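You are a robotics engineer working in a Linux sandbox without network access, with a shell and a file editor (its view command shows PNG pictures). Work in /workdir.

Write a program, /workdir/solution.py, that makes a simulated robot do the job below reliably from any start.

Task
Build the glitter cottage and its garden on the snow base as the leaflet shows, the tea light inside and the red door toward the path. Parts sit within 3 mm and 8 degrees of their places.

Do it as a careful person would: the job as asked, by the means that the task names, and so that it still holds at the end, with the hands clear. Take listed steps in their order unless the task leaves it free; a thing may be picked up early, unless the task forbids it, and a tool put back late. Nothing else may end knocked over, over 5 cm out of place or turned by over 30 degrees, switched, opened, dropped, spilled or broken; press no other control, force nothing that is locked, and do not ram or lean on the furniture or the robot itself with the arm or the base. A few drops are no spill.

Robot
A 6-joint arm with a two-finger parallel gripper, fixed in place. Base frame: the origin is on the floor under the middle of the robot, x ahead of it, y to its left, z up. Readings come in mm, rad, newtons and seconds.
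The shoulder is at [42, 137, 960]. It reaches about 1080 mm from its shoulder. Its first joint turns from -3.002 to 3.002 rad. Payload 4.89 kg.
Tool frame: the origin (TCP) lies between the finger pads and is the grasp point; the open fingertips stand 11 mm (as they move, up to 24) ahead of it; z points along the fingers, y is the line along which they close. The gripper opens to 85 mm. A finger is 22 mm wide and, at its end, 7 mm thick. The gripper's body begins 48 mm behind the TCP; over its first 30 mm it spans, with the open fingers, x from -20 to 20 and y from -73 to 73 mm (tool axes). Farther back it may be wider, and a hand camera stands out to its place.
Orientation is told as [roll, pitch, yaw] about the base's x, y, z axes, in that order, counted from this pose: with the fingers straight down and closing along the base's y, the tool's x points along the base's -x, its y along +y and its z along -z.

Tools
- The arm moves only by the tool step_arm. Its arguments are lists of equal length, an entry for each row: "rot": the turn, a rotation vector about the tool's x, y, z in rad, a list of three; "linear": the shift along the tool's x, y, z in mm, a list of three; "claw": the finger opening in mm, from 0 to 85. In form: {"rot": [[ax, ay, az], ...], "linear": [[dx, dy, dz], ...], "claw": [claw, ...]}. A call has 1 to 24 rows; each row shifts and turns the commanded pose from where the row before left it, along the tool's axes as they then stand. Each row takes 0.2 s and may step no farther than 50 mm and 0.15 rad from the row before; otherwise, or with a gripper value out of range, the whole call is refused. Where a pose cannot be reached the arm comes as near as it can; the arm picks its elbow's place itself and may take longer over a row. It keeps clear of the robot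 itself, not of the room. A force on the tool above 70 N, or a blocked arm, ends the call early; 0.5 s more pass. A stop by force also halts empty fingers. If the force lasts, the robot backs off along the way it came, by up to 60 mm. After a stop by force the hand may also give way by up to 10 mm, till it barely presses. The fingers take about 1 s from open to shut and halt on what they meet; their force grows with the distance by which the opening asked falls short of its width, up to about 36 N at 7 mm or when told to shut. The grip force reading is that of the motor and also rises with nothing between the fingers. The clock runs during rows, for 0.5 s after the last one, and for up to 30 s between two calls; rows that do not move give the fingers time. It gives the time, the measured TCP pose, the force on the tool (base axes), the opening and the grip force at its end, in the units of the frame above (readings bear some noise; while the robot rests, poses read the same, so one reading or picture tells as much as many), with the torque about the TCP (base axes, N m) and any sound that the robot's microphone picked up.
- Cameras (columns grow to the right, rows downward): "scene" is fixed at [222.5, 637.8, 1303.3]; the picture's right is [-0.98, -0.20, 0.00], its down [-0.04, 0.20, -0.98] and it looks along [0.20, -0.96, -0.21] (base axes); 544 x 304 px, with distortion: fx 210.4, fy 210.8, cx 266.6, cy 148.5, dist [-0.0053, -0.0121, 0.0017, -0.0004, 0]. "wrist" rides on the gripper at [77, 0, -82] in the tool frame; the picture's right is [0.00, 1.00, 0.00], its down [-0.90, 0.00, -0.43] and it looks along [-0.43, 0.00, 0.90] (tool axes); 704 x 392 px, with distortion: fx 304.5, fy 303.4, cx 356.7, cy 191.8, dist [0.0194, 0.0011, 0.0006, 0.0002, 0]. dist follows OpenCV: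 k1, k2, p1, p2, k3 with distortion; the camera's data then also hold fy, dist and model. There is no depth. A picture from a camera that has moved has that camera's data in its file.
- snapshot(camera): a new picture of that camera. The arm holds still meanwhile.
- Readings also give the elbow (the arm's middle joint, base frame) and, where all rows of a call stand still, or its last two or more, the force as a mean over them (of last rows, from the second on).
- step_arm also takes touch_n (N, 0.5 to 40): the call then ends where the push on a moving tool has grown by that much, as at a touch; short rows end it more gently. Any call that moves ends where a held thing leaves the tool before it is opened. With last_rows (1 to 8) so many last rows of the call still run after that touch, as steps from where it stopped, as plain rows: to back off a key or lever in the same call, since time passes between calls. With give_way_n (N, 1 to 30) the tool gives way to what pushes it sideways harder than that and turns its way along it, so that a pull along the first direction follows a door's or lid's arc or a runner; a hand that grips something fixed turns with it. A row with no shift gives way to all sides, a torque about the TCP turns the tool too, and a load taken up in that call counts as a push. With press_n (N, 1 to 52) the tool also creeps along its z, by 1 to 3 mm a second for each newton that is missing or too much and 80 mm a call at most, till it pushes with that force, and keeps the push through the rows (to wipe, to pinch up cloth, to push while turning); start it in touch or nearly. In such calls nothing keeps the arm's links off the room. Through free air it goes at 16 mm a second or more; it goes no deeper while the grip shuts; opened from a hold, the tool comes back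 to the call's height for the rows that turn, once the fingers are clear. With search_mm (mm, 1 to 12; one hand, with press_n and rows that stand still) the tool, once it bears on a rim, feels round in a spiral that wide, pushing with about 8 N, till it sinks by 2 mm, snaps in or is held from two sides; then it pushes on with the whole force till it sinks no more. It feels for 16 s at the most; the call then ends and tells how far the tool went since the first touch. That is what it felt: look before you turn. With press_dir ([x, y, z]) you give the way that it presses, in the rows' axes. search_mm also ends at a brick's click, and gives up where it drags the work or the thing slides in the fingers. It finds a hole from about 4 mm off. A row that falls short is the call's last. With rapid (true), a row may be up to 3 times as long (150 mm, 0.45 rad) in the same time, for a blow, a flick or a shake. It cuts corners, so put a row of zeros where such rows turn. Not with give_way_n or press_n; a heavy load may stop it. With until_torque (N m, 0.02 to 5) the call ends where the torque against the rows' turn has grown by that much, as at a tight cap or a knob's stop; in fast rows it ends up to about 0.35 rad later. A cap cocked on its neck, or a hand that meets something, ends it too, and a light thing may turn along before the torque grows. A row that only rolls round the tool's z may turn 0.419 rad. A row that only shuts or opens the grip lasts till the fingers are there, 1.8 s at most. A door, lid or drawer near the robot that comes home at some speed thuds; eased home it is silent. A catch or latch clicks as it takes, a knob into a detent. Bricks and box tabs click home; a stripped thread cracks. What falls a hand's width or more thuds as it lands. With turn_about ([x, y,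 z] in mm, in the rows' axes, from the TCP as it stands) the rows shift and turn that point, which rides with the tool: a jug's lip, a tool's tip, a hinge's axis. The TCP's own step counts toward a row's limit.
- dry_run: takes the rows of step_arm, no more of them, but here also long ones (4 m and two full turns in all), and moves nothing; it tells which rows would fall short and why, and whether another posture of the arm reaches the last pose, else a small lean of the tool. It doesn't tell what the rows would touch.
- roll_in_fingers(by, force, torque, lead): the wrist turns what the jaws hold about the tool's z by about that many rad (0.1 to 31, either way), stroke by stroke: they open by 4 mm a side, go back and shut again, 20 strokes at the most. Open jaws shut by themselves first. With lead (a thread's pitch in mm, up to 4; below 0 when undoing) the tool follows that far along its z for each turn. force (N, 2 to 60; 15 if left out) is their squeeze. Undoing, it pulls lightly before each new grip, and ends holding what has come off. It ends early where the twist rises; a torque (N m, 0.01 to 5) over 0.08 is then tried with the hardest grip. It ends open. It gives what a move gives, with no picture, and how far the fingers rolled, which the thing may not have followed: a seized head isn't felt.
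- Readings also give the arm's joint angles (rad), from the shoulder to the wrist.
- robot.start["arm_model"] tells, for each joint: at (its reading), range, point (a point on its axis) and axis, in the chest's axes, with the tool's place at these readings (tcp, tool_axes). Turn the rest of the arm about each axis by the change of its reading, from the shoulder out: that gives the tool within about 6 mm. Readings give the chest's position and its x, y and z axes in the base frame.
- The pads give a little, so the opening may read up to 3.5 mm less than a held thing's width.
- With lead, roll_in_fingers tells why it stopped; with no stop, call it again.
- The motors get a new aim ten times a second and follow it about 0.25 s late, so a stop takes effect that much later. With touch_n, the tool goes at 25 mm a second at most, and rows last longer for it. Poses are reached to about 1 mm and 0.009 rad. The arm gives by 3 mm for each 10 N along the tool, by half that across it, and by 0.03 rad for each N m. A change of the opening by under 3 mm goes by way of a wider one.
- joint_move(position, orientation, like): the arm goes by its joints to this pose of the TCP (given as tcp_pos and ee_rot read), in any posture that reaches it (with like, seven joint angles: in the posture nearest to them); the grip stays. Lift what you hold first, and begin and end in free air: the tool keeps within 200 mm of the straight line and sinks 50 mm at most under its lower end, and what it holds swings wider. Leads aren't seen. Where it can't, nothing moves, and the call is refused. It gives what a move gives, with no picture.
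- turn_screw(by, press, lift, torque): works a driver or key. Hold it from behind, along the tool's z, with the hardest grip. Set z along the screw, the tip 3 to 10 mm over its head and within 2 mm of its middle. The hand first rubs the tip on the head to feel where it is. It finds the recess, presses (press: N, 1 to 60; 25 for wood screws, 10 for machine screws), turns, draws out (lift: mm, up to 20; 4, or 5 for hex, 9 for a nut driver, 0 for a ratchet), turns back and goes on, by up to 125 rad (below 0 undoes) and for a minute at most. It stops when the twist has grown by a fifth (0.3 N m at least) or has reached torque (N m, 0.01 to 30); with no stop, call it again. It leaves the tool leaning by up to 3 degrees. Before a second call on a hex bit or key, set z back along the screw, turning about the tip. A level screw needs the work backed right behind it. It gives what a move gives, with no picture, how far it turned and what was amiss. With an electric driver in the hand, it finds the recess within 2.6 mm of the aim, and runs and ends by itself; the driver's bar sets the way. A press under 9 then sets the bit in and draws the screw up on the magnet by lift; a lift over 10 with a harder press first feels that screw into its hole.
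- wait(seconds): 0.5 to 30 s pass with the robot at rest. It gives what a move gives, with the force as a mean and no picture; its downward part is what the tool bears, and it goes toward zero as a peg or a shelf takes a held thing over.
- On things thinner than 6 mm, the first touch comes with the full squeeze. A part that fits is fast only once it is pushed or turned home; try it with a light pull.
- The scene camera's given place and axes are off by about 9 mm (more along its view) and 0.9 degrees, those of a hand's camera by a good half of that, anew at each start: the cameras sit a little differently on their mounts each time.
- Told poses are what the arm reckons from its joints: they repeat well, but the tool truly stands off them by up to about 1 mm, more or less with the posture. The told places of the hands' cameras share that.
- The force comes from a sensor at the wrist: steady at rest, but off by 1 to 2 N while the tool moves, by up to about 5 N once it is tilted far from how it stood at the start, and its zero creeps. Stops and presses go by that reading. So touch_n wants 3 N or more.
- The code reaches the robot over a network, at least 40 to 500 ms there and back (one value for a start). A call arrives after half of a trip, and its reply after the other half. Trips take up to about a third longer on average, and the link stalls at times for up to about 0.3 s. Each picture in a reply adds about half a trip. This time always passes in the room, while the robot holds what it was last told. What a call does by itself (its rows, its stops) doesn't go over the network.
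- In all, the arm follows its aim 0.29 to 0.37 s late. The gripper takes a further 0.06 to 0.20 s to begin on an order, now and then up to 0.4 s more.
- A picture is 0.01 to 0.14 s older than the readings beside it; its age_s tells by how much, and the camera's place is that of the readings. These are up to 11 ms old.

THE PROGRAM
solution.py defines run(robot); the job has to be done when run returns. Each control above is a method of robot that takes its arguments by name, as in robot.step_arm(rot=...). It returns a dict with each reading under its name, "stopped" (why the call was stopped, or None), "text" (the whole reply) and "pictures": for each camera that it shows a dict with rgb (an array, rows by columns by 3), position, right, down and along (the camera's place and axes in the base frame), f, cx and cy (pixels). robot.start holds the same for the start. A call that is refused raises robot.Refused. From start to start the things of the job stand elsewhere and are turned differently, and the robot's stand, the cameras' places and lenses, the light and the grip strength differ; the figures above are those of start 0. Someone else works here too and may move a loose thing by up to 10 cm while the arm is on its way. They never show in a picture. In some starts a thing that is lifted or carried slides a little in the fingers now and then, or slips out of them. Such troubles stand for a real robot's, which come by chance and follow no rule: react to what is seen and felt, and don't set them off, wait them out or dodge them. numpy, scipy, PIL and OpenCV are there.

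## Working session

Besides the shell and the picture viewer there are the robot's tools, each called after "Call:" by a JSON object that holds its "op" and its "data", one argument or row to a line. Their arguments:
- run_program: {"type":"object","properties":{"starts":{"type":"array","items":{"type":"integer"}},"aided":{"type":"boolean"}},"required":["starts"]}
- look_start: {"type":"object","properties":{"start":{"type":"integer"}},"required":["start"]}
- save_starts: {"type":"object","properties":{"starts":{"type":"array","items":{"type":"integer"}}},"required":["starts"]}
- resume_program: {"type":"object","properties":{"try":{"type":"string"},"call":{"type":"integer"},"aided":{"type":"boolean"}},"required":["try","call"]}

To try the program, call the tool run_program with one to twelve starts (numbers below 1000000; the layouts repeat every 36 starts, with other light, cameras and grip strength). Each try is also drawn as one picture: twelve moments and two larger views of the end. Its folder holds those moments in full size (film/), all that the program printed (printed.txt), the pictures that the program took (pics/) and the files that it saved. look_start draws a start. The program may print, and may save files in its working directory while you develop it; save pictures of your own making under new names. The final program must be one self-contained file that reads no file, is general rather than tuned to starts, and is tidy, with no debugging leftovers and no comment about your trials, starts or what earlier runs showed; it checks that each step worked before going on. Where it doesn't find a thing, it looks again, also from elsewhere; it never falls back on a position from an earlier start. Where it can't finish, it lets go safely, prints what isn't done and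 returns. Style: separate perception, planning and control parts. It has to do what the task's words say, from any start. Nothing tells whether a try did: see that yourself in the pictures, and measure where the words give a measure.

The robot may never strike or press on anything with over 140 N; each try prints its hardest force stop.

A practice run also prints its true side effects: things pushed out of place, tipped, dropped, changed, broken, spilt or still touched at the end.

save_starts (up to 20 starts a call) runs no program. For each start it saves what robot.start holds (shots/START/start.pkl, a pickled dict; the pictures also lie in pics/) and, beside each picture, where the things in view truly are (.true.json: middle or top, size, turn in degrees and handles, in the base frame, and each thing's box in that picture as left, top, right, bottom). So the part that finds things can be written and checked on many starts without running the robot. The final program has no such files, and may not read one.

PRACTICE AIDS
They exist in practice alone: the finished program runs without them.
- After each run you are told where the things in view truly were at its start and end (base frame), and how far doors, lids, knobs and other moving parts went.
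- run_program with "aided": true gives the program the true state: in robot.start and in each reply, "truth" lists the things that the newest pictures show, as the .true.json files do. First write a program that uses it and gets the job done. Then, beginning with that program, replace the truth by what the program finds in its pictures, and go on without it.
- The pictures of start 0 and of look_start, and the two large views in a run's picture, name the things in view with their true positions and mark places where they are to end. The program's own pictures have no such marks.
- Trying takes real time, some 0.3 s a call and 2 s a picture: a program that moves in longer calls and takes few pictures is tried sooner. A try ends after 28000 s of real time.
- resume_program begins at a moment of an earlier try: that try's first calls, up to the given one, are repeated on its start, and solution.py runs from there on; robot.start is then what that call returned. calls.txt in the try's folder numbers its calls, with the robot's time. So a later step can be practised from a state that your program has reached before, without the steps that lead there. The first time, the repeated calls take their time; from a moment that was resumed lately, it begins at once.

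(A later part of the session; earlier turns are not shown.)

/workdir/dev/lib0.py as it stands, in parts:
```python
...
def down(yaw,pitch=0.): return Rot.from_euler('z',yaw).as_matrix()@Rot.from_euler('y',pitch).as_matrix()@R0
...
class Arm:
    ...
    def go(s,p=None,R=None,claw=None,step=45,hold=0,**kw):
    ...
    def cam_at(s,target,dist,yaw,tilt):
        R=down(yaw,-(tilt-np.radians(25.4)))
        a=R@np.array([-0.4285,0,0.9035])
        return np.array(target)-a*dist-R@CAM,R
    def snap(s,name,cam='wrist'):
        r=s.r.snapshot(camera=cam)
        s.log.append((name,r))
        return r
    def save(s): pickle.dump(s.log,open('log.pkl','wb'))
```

```bash
cd /workdir && ls runs/004_start3 runs/004_start3/pics; cat runs/004_start3/calls.txt | head; head -c 1500 runs/004_start3/printed.txt; python3 - <<'E'
import pickle,cv2,numpy as np
L=pickle.load(open('runs/004_start3/log.pkl','rb'))
for i,(n,r) in enumerate(L):
    im=r['pictures']['wrist']['rgb'][:,:,::-1]
    cv2.imwrite(f'view/e{i}.png',cv2.resize(im,None,fx=2,fy=2,interpolation=cv2.INTER_CUBIC))
print(L[-1][1]['truth'])
E
```

```text
runs/004_start3:
calls.txt
film
film.png
log.pkl
pics
printed.txt
solution.py

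runs/004_start3/pics:
000_scene.json
000_scene.png
000_wrist.json
000_wrist.png
004_wrist.json
004_wrist.png
006_wrist.json
006_wrist.png
008_wrist.json
008_wrist.png
011_wrist.json
011_wrist.png
013_wrist.json
013_wrist.png
015_wrist.json
015_wrist.png
018_wrist.json
018_wrist.png
020_wrist.json
020_wrist.png
022_wrist.json
022_wrist.png
026_wrist.json
026_wrist.png
028_wrist.json
028_wrist.png
032_wrist.json
032_wrist.png
035_wrist.json
035_wrist.png
039_wrist.json
039_wrist.png
1 2.0 s step_arm
2 5.0 s step_arm
3 5.2 s snapshot
4 7.1 s step_arm
5 7.3 s snapshot
6 9.2 s step_arm
7 9.4 s snapshot
8 12.1 s step_arm
9 12.3 s snapshot
10 14.2 s step_arm
go [ 500. -160. 1000.] err [-0.2  0.6  0.3] [0.003 0.    0.   ] t 2.0 F [0.5, -0.2, -0.6] op 85.2 []
clock: 2.0
tcp_pos: [499.8, -159.4, 1000.3]
ee_rot: [0.003, 0.0, 0.0]
contact_force: [0.5, -0.2, -0.6]
torque: [0.03, 0.07, 0.01]
opening: 85.2
finger_force: 0.0
joint angles: [-0.641, -0.04, 0.0, 1.983, 1.941, 1.567, -0.641]
elbow: [50.0, 16.0, 1384.9]
joints allow a turn about the tool's z of: [3.665, -2.269]
chest position: [-0.2, 0.0, 960.0]
chest axes: [[1.0, -0.0001, 0.0], [0.0001, 1.0, 0.0], [0.0, 0.0, 1.0]]
dict_keys(['stopped', 'text', 'clock', 'tcp_pos', 'ee_rot', 'contact_force', 'torque', 'opening', 'finger_force', 'joint angles', 'elbow', "joints allow a turn about the tool's z of", 'chest position', 'chest axes', 'truth', 'pictures'])
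go [840.3 -50.  869.5] err [-0.5  0.  -0.4] [ 0.     0.005 -0.004] t 5.0 F [0.0, -0.7, -0.4] op 85.2 []
go [ 840.3 -160.   869.5] err [-0.5  0.1 -0.5] [ 0.     0.005 -0.004] t 7.1 F [-0.2, -0.1, -0.2] op 85.2 []
go [ 840.3 -270.   869.5] err [-0.7  0.  -0.3] [ 0.     0.005 -0.004] t 9.2 F [-0.4, -0.9, 0.4] op 85.2 []
go [878. -50. 934.] err [-0.5  0.3 -0.3] [-0.004 -0.002  0.   ] t 12.1 F [-1.4, -0.4, -0.5] op 85.2 []
go [ 878. -160.  934.] err [-0.2  0.1 -0.4] [-0.004 -0.001 -0.002] t 14.2 F [-0.4, 0.0, -0.2] op 85.2 []
go [ 878. -270.  934.] err [-0.8  0.  -0.5] [-0.004 -0.001 -0.002] t 16.3 F [-0.8, -0.6, -0.9] op 85.2 []
go [ 935.9  -50.  1013.5] err [-0.2  0.3 -0.9] [-0.004 -0.001 -0.002] t 19.0 F [-0.6, -0.9, -0.4] op 85.2 []
[{'name': 'snow base', 'centre': [714.0, -151.0, 757.0], 'size': [220.0, 160.0, 14.0], 'yaw': -88.0, 'tilt': 0, 'foot_top_z': [750.0, 764.0]}, {'name': 'door gable', 'centre': [728.0, 80.0, 805.0], 'size': [90.0, 5.0, 100.0], 'yaw': -96.0, 'tilt': 2, 'foot_top_z': [755.0, 855.0]}, {'name': 'window gable', 'centre': [776.0, 76.0, 805.0], 'size': [90.0, 3.0, 100.0], 'yaw': -96.0, 'tilt': 2, 'foot_top_z': [755.0, 855.0]}, {'name': 'side wall', 'centre': [644.0, 89.0, 784.0], 'size': [80.0, 3.0, 58.0], 'yaw': -96.0, 'tilt': 2, 'foot_top_z': [755.0, 813.0]}, {'name': 'picket fence', 'centre': [555.0, 98.0, 773.0], 'size': [70.0, 3.0, 36.0], 'yaw': -96.0, 'tilt': 0, 'foot_top_z': [755.0, 791.0]}, {'name': 'side wall', 'centre': [687.0, 84.0, 784.0], 'size': [80.0, 3.0, 58.0], 'yaw': -96.0, 'tilt': 2, 'foot_top_z': [755.0, 813.0]}, {'name': 'picket fence', 'centre': [599.0, 93.0, 773.0], 'size': [70.0, 3.0, 36.0], 'yaw': -96.0, 'tilt': 0, 'foot_top_z': [755.0, 791.0]}, {'name': 'snowy roof', 'centre': [666.0, -350.0, 785.0], 'size': [110.0, 92.0, 69.0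], 'yaw': -76.0, 'tilt': 0, 'foot_top_z': [750.0, 819.0]}, {'name': 'battery tea light', 'centre': [565.0, -302.0, 767.0], 'size': [36.0, 36.0, 34.0], 'yaw': -44.0, 'tilt': 0, 'foot_top_z': [750.0, 784.0]}, {'name': 'green brush tree', 'centre': [794.0, -449.0, 783.0], 'size': [26.0, 26.0, 66.0], 'yaw': -148.0, 'tilt': 0, 'foot_top_z': [750.0, 816.0]}, {'name': 'green brush tree', 'centre': [763.0, -298.0, 783.0], 'size': [26.0, 26.0, 66.0], 'yaw': -90.0, 'tilt': 0, 'foot_top_z': [750.0, 816.0]}, {'name': 'cream brush tree', 'centre': [714.0, -471.0, 783.0], 'size': [26.0, 26.0, 66.0], 'yaw': -83.0, 'tilt': 0, 'foot_top_z': [750.0, 816.0]}, {'name': 'toy snowman', 'centre': [554.0, -106.0, 777.0], 'size': [27.0, 27.0, 54.0], 'yaw': -173.0, 'tilt': 0, 'foot_top_z': [750.0, 804.0]}, {'name': 'toy lantern post', 'centre': [539.0, -420.0, 782.0], 'size': [15.0, 15.0, 64.0], 'yaw': -93.0, 'tilt': 0, 'foot_top_z': [750.0, 814.0]}, {'name': 'cottage leaflet', 'centre': [909.0, -160.0, 883.0], 'size': [420.0, 193.0, 265.0], 'yaw': -90.0, 'tilt': 0, 'foot_top_z': [750.0, 1015.0]}]
```

View /workdir/view/e6.png

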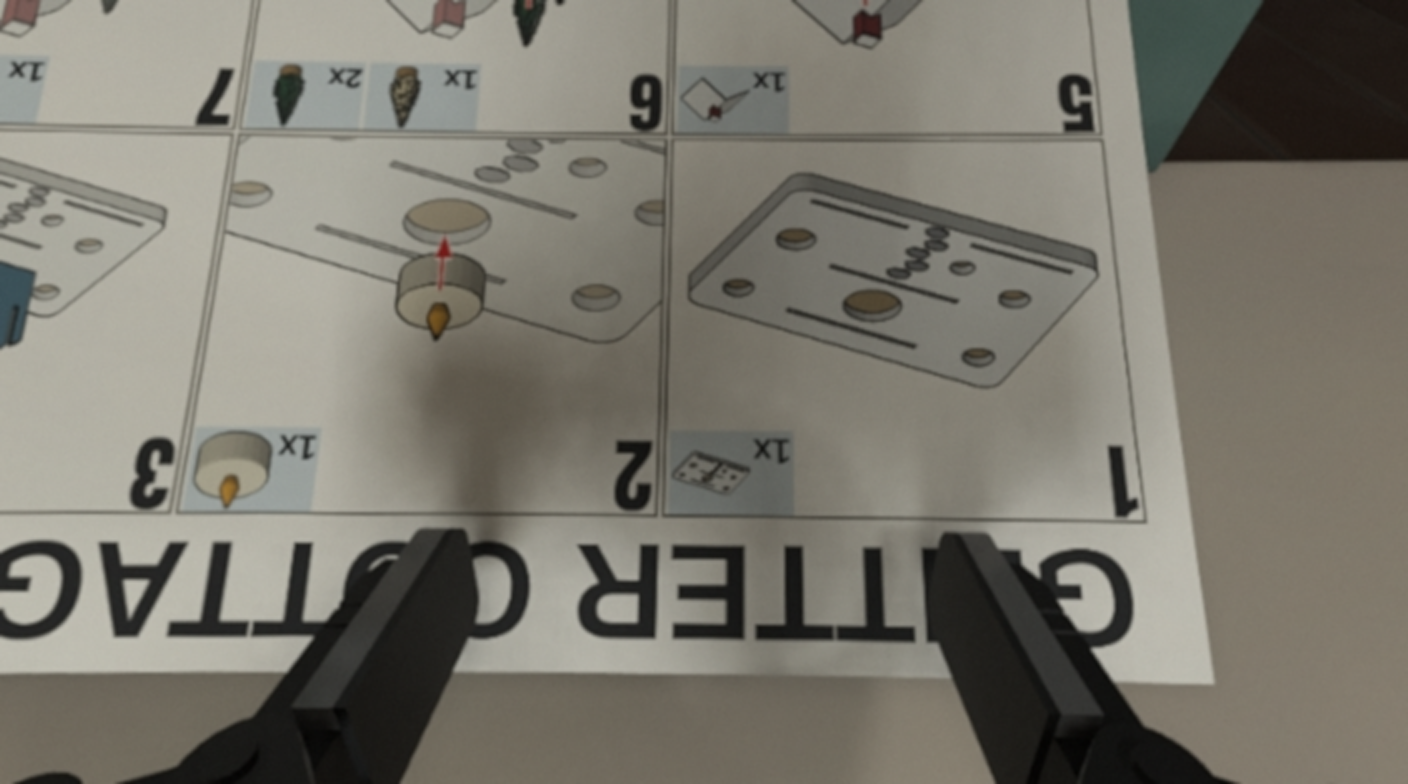

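View /workdir/view/e8.png

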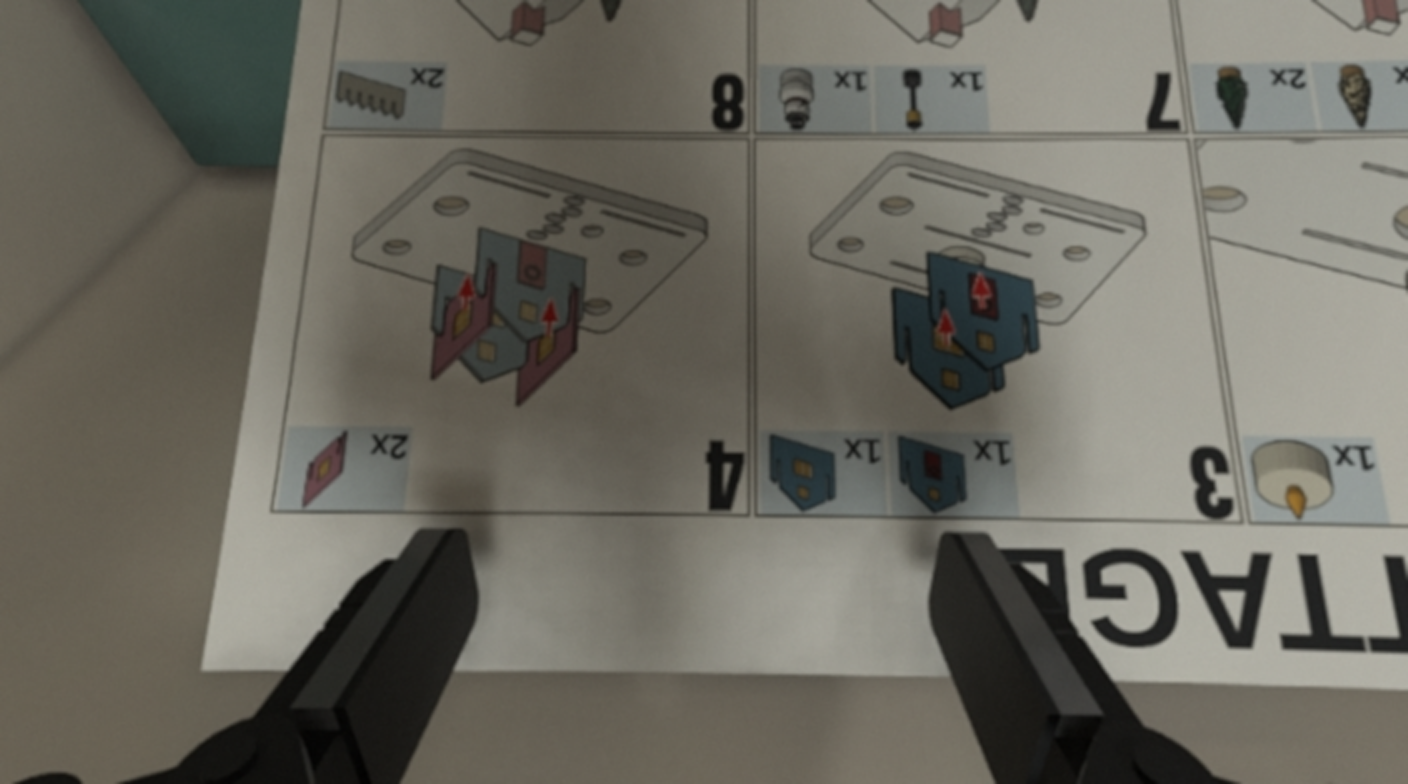

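```bash
cd /workdir && python3 - <<'E'
import pickle,cv2,numpy as np
L=pickle.load(open('runs/004_start3/log.pkl','rb'))
def g(i,f=2.2): return cv2.resize(L[i][1]['pictures']['wrist']['rgb'][:270,:,::-1][::-1,::-1],None,fx=f,fy=f,interpolation=cv2.INTER_CUBIC)
cv2.imwrite('view/a.png',np.clip(np.vstack([g(3),g(5)])*1.35,0,255).astype('u1'))
cv2.imwrite('view/b.png',np.clip(np.vstack([g(0),g(2)])*1.35,0,255).astype('u1'))
E
```

```text
(no output)
```

View /workdir/view/a.png

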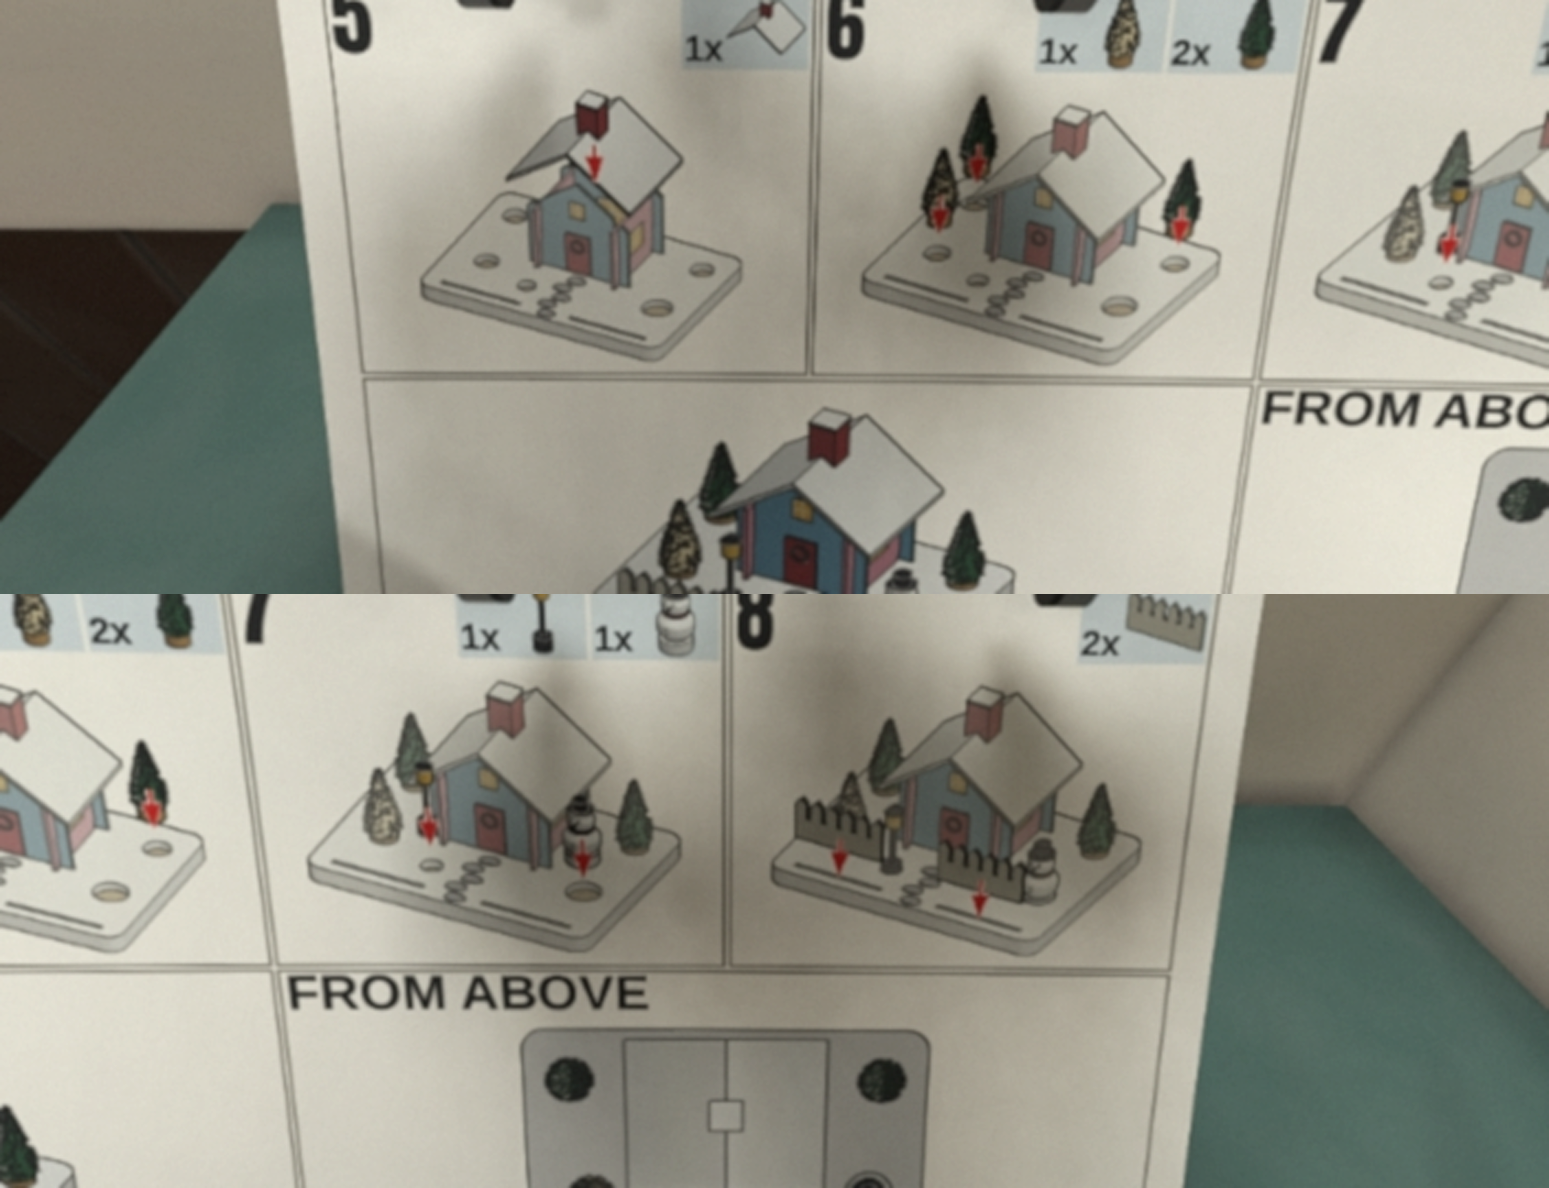

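View /workdir/view/b.png

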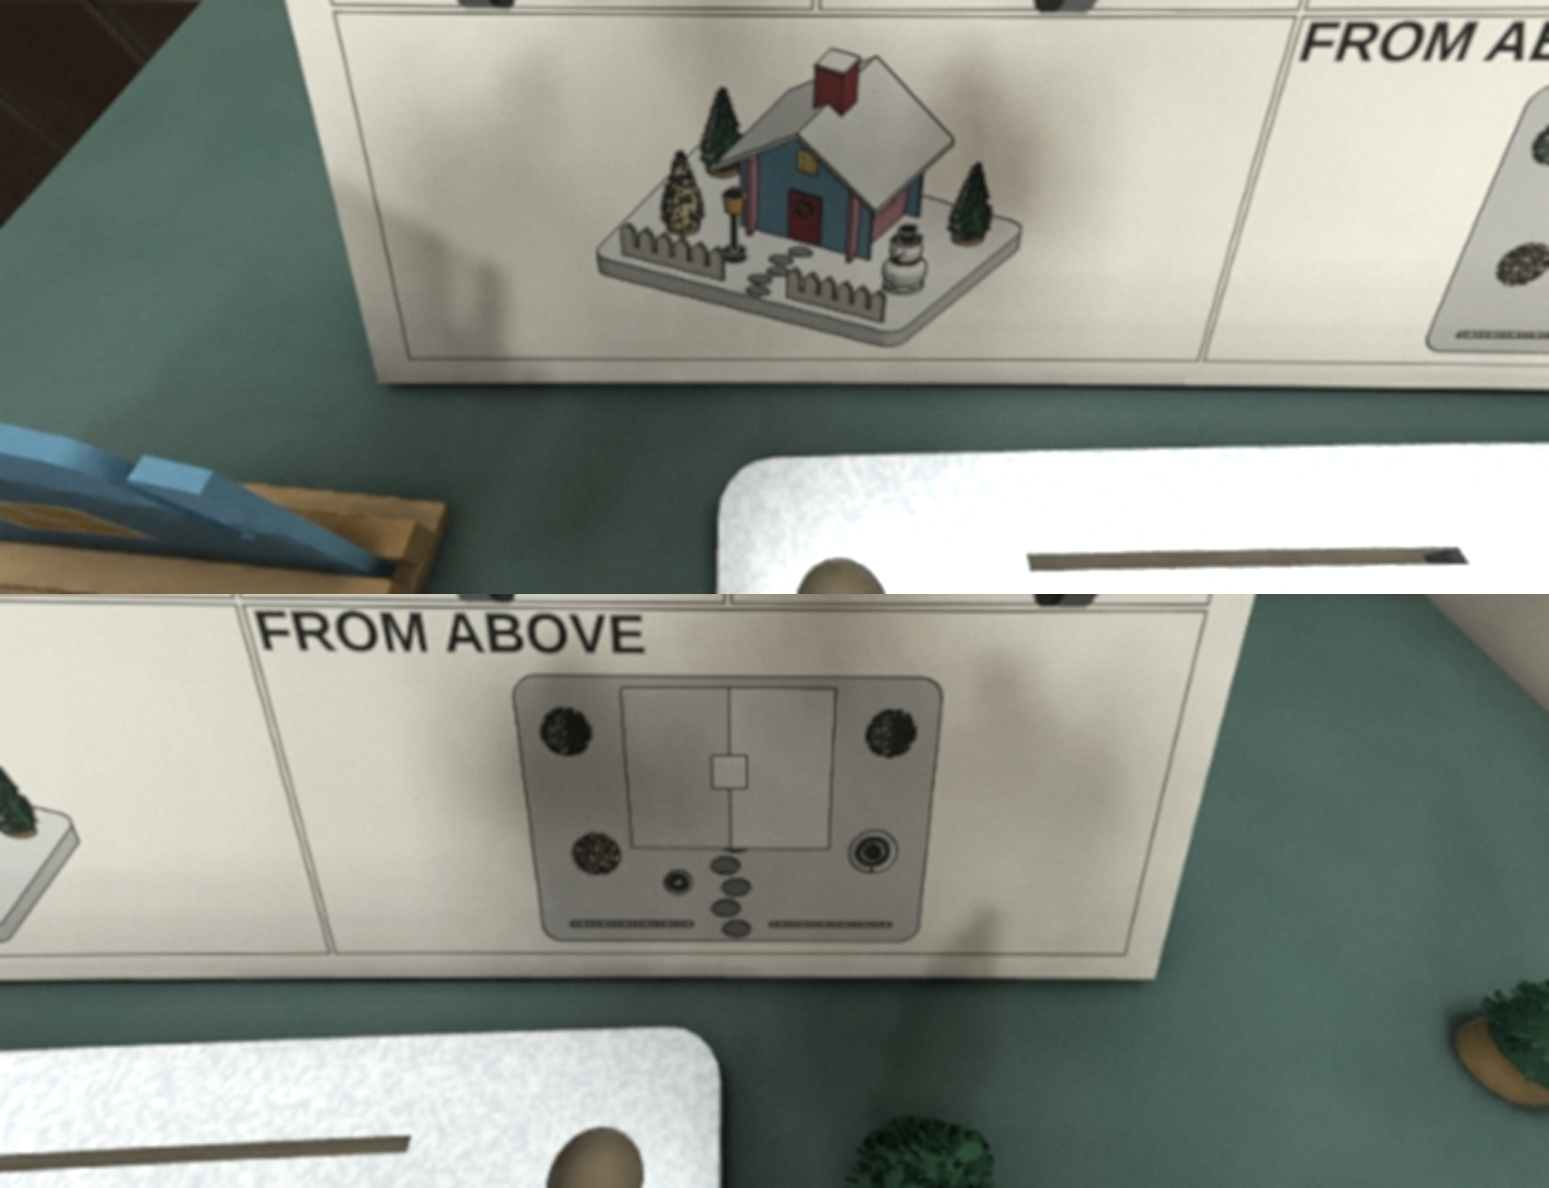

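View /workdir/view/e10.png

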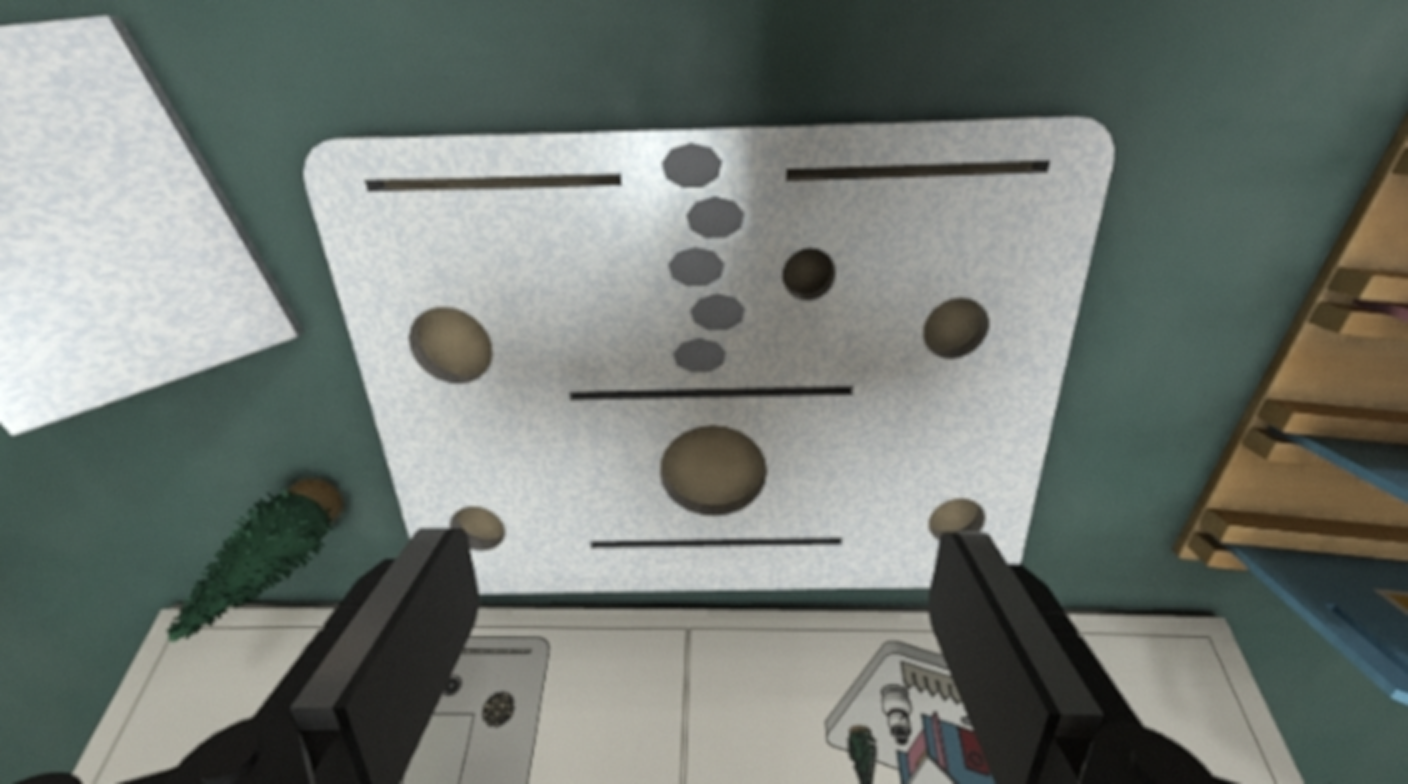

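View /workdir/view/e11.png

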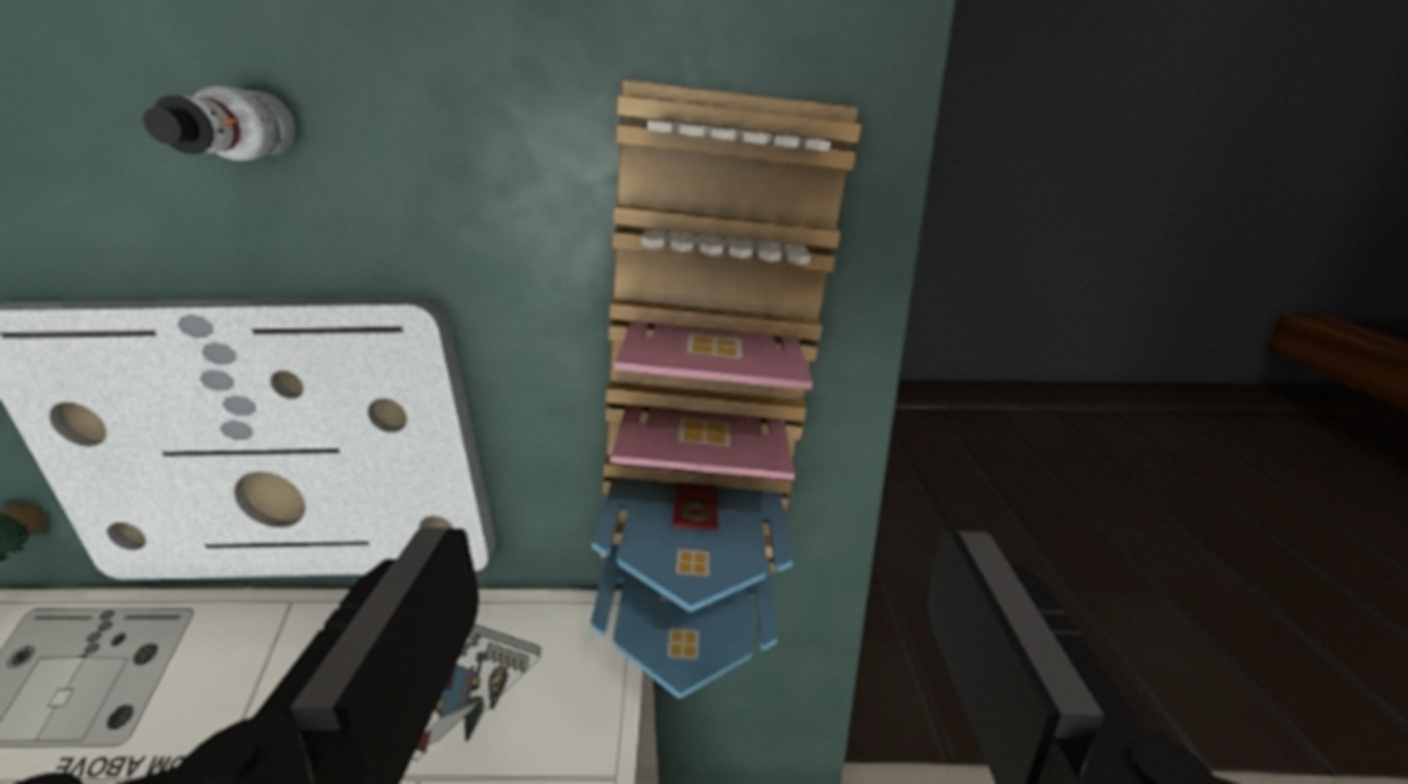

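View /workdir/view/e12.png

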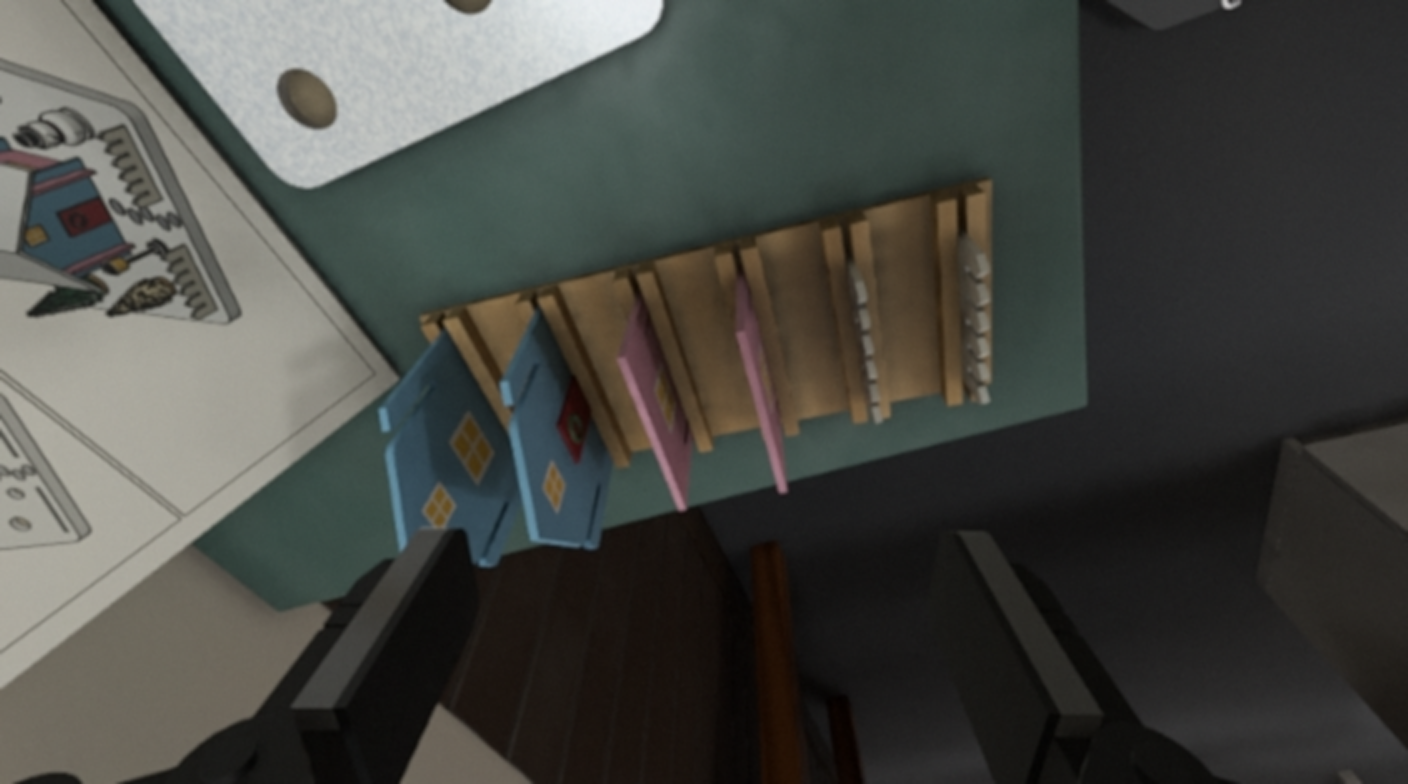

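View /workdir/view/e13.png

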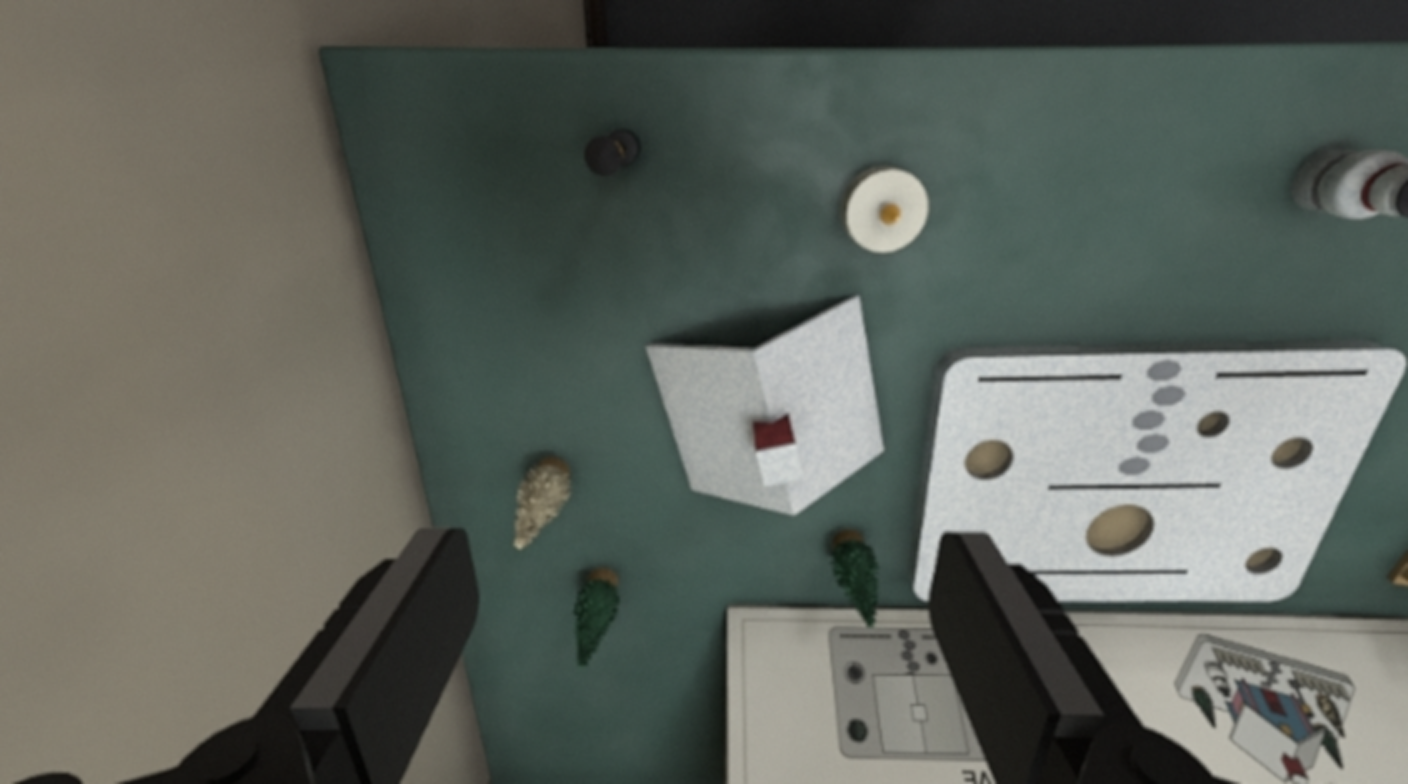

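```bash
cd /workdir && cat > dev/reach.py <<'E'
import json,numpy as np
def things(s):
    T={}
    for cam in ['scene','wrist']:
        for t in json.load(open(f'/workdir/shots/{s}/pics/000_{cam}.true.json'))['things']:
            T[(t['name'],tuple(t['centre']))]=t
    return list(T.values())
if __name__=='__main__':
  B=np.array([60,0.])
  for s in range(36):
    T=things(s); o=f'{s:2d} '
    for nm in ['door gable','window gable','side wall']:
        tt=[t for t in T if t['name']==nm]
        if not tt: o+=' ---------';continue
        t=max(tt,key=lambda t:np.linalg.norm(np.array(t['centre'][:2])-B))
        p=np.array(t['centre'][:2])-B; y=np.radians(t['yaw']); n=np.array([-np.sin(y),np.cos(y)])
        o+=f' {nm[:3]} {np.linalg.norm(p):4.0f}/{abs(p@n):4.0f}'
    b=[t for t in T if t['name']=='snow base'][0]; y=np.radians(b['yaw']); R=np.array([[np.cos(y),-np.sin(y)],[np.sin(y),np.cos(y)]]); c=np.array(b['centre'][:2])-B
    o+=f" | yaw {b['yaw']:5.0f}"
    for nm,pts,ax in [('gab',[(0,58),(0,-4)],1),('side',[(37,27),(-37,27)],0),('fen',[(55,-68),(-55,-68)],1),('tree',[(85,50),(-85,50),(-75,-25),(75,-25)],1)]:
        ps=[c+R@np.array(p) for p in pts]
        o+=f' {nm} {max(np.linalg.norm(p) for p in ps):4.0f}/{max(abs(p@R[:,ax]) for p in ps):4.0f}'
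    o+=' |'
    for t in T:
        r=np.linalg.norm(np.array(t['centre'][:2])-B)
        if r>905 and t['name'].split()[-1] in('roof','light','tree','snowman','post'): o+=f" {t['name'].split()[-1]} {r:.0f}"
    print(o)
E
python3 dev/reach.py
```

```text
 0  doo  848/ 830 win  894/ 878 sid  807/ 789 | yaw   -89 gab  852/ 850 side  824/  89 fen  732/ 724 tree  853/ 842 | roof 912
 1  doo  893/ 891 win  940/ 938 sid  852/ 850 | yaw  -135 gab  901/ 895 side  875/ 137 fen  785/ 769 tree  906/ 887 | roof 959 light 960
 2  doo  885/ 798 win  927/ 845 sid  848/ 757 | yaw  -177 gab  732/  99 side  765/ 762 fen  797/ 163 tree  811/ 120 |
 3  doo  673/ 656 win  720/ 704 sid  633/ 615 | yaw   -88 gab  727/ 706 side  707/ 211 fen  624/ 580 tree  745/ 698 |
 4  doo  903/ 899 win  951/ 948 sid  862/ 858 | yaw     4 gab  800/  87 side  834/ 832 fen  863/ 151 tree  881/ 108 | light 1021
 5  doo  715/ 698 win  761/ 745 sid  675/ 657 | yaw   -85 gab  770/ 740 side  751/ 247 fen  669/ 614 tree  790/ 732 |
 6  doo  955/ 943 win 1003/ 992 sid  915/ 902 | yaw   -89 gab  963/ 961 side  935/  98 fen  843/ 835 tree  964/ 953 |
 7  doo  827/ 785 win  872/ 832 sid  788/ 744 | yaw   -90 gab  790/ 789 side  762/  82 fen  670/ 663 tree  792/ 781 |
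 8  doo  946/ 854 win  989/ 901 sid  909/ 812 | yaw  -172 gab  840/ 112 side  873/ 870 fen  888/  14 tree  923/ 104 | roof 992
 9  doo  912/ 844 win  957/ 892 sid  875/ 804 | yaw   -94 gab  897/ 887 side  873/ 173 fen  784/ 761 tree  906/ 879 | roof 992
10  doo  782/ 781 win  830/ 829 sid  742/ 740 | yaw  -138 gab  840/ 829 side  817/ 175 fen  729/ 703 tree  850/ 821 | roof 908
11  doo  793/ 779 win  839/ 827 sid  752/ 738 | yaw   -86 gab  795/ 793 side  768/  92 fen  676/ 667 tree  797/ 785 |
12  doo  928/ 873 win  974/ 921 sid  890/ 832 | yaw    -6 gab  826/ 253 side  852/ 823 fen  850/ 127 tree  905/ 245 | roof 971
13  doo  847/ 756 win  890/ 804 sid  811/ 716 | yaw    88 gab  714/ 702 side  692/ 169 fen  788/ 766 tree  752/ 723 | roof 911
14  doo  898/ 835 win  943/ 883 sid  860/ 794 | yaw   -90 gab  899/ 898 side  870/  77 fen  778/ 772 tree  899/ 890 | roof 990 tree 908
15  doo  901/ 874 win  947/ 922 sid  861/ 833 | yaw   -88 gab  902/ 902 side  872/  38 fen  779/ 776 tree  899/ 894 | roof 917
16  doo  952/ 930 win  998/ 977 sid  912/ 889 | yaw   -82 gab  948/ 943 side  922/ 135 fen  831/ 817 tree  953/ 935 | roof 1023
17  doo  904/ 882 win  951/ 930 sid  864/ 841 | yaw   -89 gab  862/ 862 side  832/  40 fen  738/ 736 tree  859/ 854 | light 1062 tree 929
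18  doo  795/ 719 win  838/ 766 sid  757/ 677 | yaw  -178 gab  700/  43 side  736/ 736 fen  758/  83 tree  785/  40 |
19  doo  950/ 905 win  995/ 952 sid  911/ 864 | yaw    92 gab  838/ 833 side  812/ 122 fen  908/ 897 tree  869/ 854 | roof 928 light 958
20  doo  668/ 655 win  715/ 703 sid  627/ 614 | yaw   -87 gab  757/ 693 side  744/ 341 fen  671/ 567 tree  788/ 685 |
21  doo  806/ 705 win  848/ 753 sid  771/ 664 | yaw   -92 gab  810/ 809 side  782/  85 fen  691/ 683 tree  812/ 801 |
22  doo  847/ 795 win  892/ 843 sid  809/ 754 | yaw  -124 gab  820/ 801 side  799/ 214 fen  714/ 675 tree  835/ 793 | snowman 953
23  doo  680/ 672 win  727/ 719 sid  640/ 631 | yaw   -94 gab  710/ 701 side  686/ 147 fen  599/ 575 tree  720/ 693 |
24  doo  978/ 915 --------- sid  941/ 875 | yaw   115 gab  843/ 805 side  826/ 287 fen  921/ 869 tree  888/ 826 | roof 975
25  doo  782/ 782 win  831/ 831 sid  742/ 742 | yaw  -135 gab  869/ 815 side  854/ 339 fen  776/ 689 tree  895/ 807 | roof 913 tree 917 snowman 948
26  doo  816/ 811 win  863/ 859 sid  775/ 770 | yaw   -89 gab  760/ 760 side  731/  49 fen  638/ 634 tree  759/ 752 |
27  doo  773/ 749 win  820/ 797 sid  734/ 708 | yaw   -95 gab  800/ 800 side  771/  62 fen  678/ 674 tree  799/ 792 |
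28  doo  909/ 805 win  952/ 853 sid  873/ 764 | yaw   -90 gab  907/ 906 side  879/  84 fen  787/ 780 tree  908/ 898 | roof 919
29  doo  881/ 806 win  925/ 854 sid  845/ 766 | yaw   174 gab  753/ 223 side  780/ 756 fen  826/ 287 tree  831/ 244 |
30  doo  681/ 632 win  725/ 679 sid  643/ 590 | yaw   172 gab  632/ 118 side  663/ 657 fen  675/   8 tree  714/ 110 |
31  doo  677/ 661 win  723/ 709 sid  637/ 621 | yaw    91 gab  653/ 650 side  627/ 102 fen  724/ 714 tree  685/ 671 |
32  doo  941/ 908 win  987/ 956 sid  902/ 867 | yaw   -92 gab  911/ 898 side  887/ 186 fen  799/ 772 tree  921/ 890 | tree 931
33  doo  820/ 751 win  864/ 799 sid  783/ 711 | yaw   -97 gab  803/ 784 side  782/ 210 fen  697/ 658 tree  818/ 776 |
34  doo  877/ 873 win  924/ 920 sid  836/ 832 | yaw   -95 gab  881/ 881 side  851/  40 fen  758/ 755 tree  878/ 873 | roof 1001 post 906
35  doo  915/ 867 win  960/ 914 sid  876/ 826 | yaw   -90 gab  898/ 898 side  868/  47 fen  775/ 772 tree  895/ 890 | tree 918
```

```bash
cd /workdir && cat dev/lib0.py - > solution.py <<'E'
def run(robot):
    a=Arm(robot)
    d=np.radians
    a.go([550,-160,1000],down(0))
    def view(name,t,dist,yaw,tilt):
        p,R=a.cam_at(t,dist,d(yaw),d(tilt))
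        if np.linalg.norm(Rot.from_matrix(R@a.R.T).as_rotvec())>0.9 or np.linalg.norm(p-a.p)>120:
            z=max(p[2],a.p[2],900)
            a.go([a.p[0],a.p[1],z]); a.go([p[0],p[1],z],R)
        a.go(p,R,hold=3); r=a.snap(name); r['arm']={k:v for k,v in a.last.items() if k not in('pictures','truth')}
    B=np.array([714,-151,764.])
    for yaw,tilt,dist in [(0,25,200),(0,5,190),(0,40,200),(60,25,200),(110,25,190),(110,10,160),(60,10,230),(0,25,280),(-60,25,200),(-90,10,170),(-120,25,220),(-170,25,200),(-170,10,170),(-90,35,230)]:
        view('base',B+25*np.array([np.cos(d(yaw)),np.sin(d(yaw)),0]),dist,yaw,tilt)
    for yaw,tilt,dist in [(0,25,160),(0,45,160),(-70,40,160),(-140,40,160),(70,40,160)]:
        view('snowman',[554,-106,785],dist,yaw,tilt)
    for yaw,tilt,dist in [(60,45,170),(0,45,160),(-40,45,160)]:
        view('tea',[560,-340,775],dist,yaw,tilt)
    for yaw,tilt,dist in [(0,50,160),(-50,50,160)]:
        view('lantern',[539,-420,790],dist,yaw,tilt)
    for yaw,tilt,dist in [(14,50,190),(-50,45,190),(0,15,200)]:
        view('roof',[666,-350,790],dist,yaw,tilt)
    for yaw,tilt,dist in [(0,45,170),(-30,40,170)]:
        view('trees',[750,-440,800],dist,yaw,tilt)
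    a.go([600,-250,1000],down(0))
    for t,yaw,tilt,dist in [([585,95,780],-6,45,160),([665,87,790],-6,45,170),([745,80,820],-6,45,170),([740,80,820],40,40,180),([665,87,790],84,25,200),([730,80,810],84,15,190),([600,93,780],84,20,160),([665,87,790],-96,25,200),([700,87,800],-170,40,190),([610,87,780],-170,40,190)]:
        view('rack',t,dist,yaw,tilt)
    a.go([600,0,1000],down(0),claw=0,hold=5); a.snap('closed')
    for c in (10,25,40,60):
        a.go(claw=c,hold=5); r=a.snap(f'claw{c}')
    a.go(claw=0,hold=5)
    a.go([590,-200,800],down(0),hold=2)
    r=a.go([590,-200,765],step=3,touch_n=3); print(r['text'])
    a.p=np.array(r['tcp_pos']); a.go(a.p+[0,0,4],hold=3)
    r=a.go([650,-200,a.p[2]],step=3,touch_n=6); print(r['text'])
    a.p=np.array(r['tcp_pos']); a.go(a.p+[-5,0,0]); a.go(a.p+[0,0,120],hold=2); a.snap('after')
    a.go([580,10,900]); a.go([580,10,779],hold=2)
    r=a.go([580,50,779],step=3,touch_n=6); print(r['text'])
    a.p=np.array(r['tcp_pos']); a.go(a.p+[0,-5,0]); a.go(a.p+[0,0,220],claw=85,hold=5); r=a.snap('after'); print(r['truth'])
    a.save()
E
```

```text
(no output)
```

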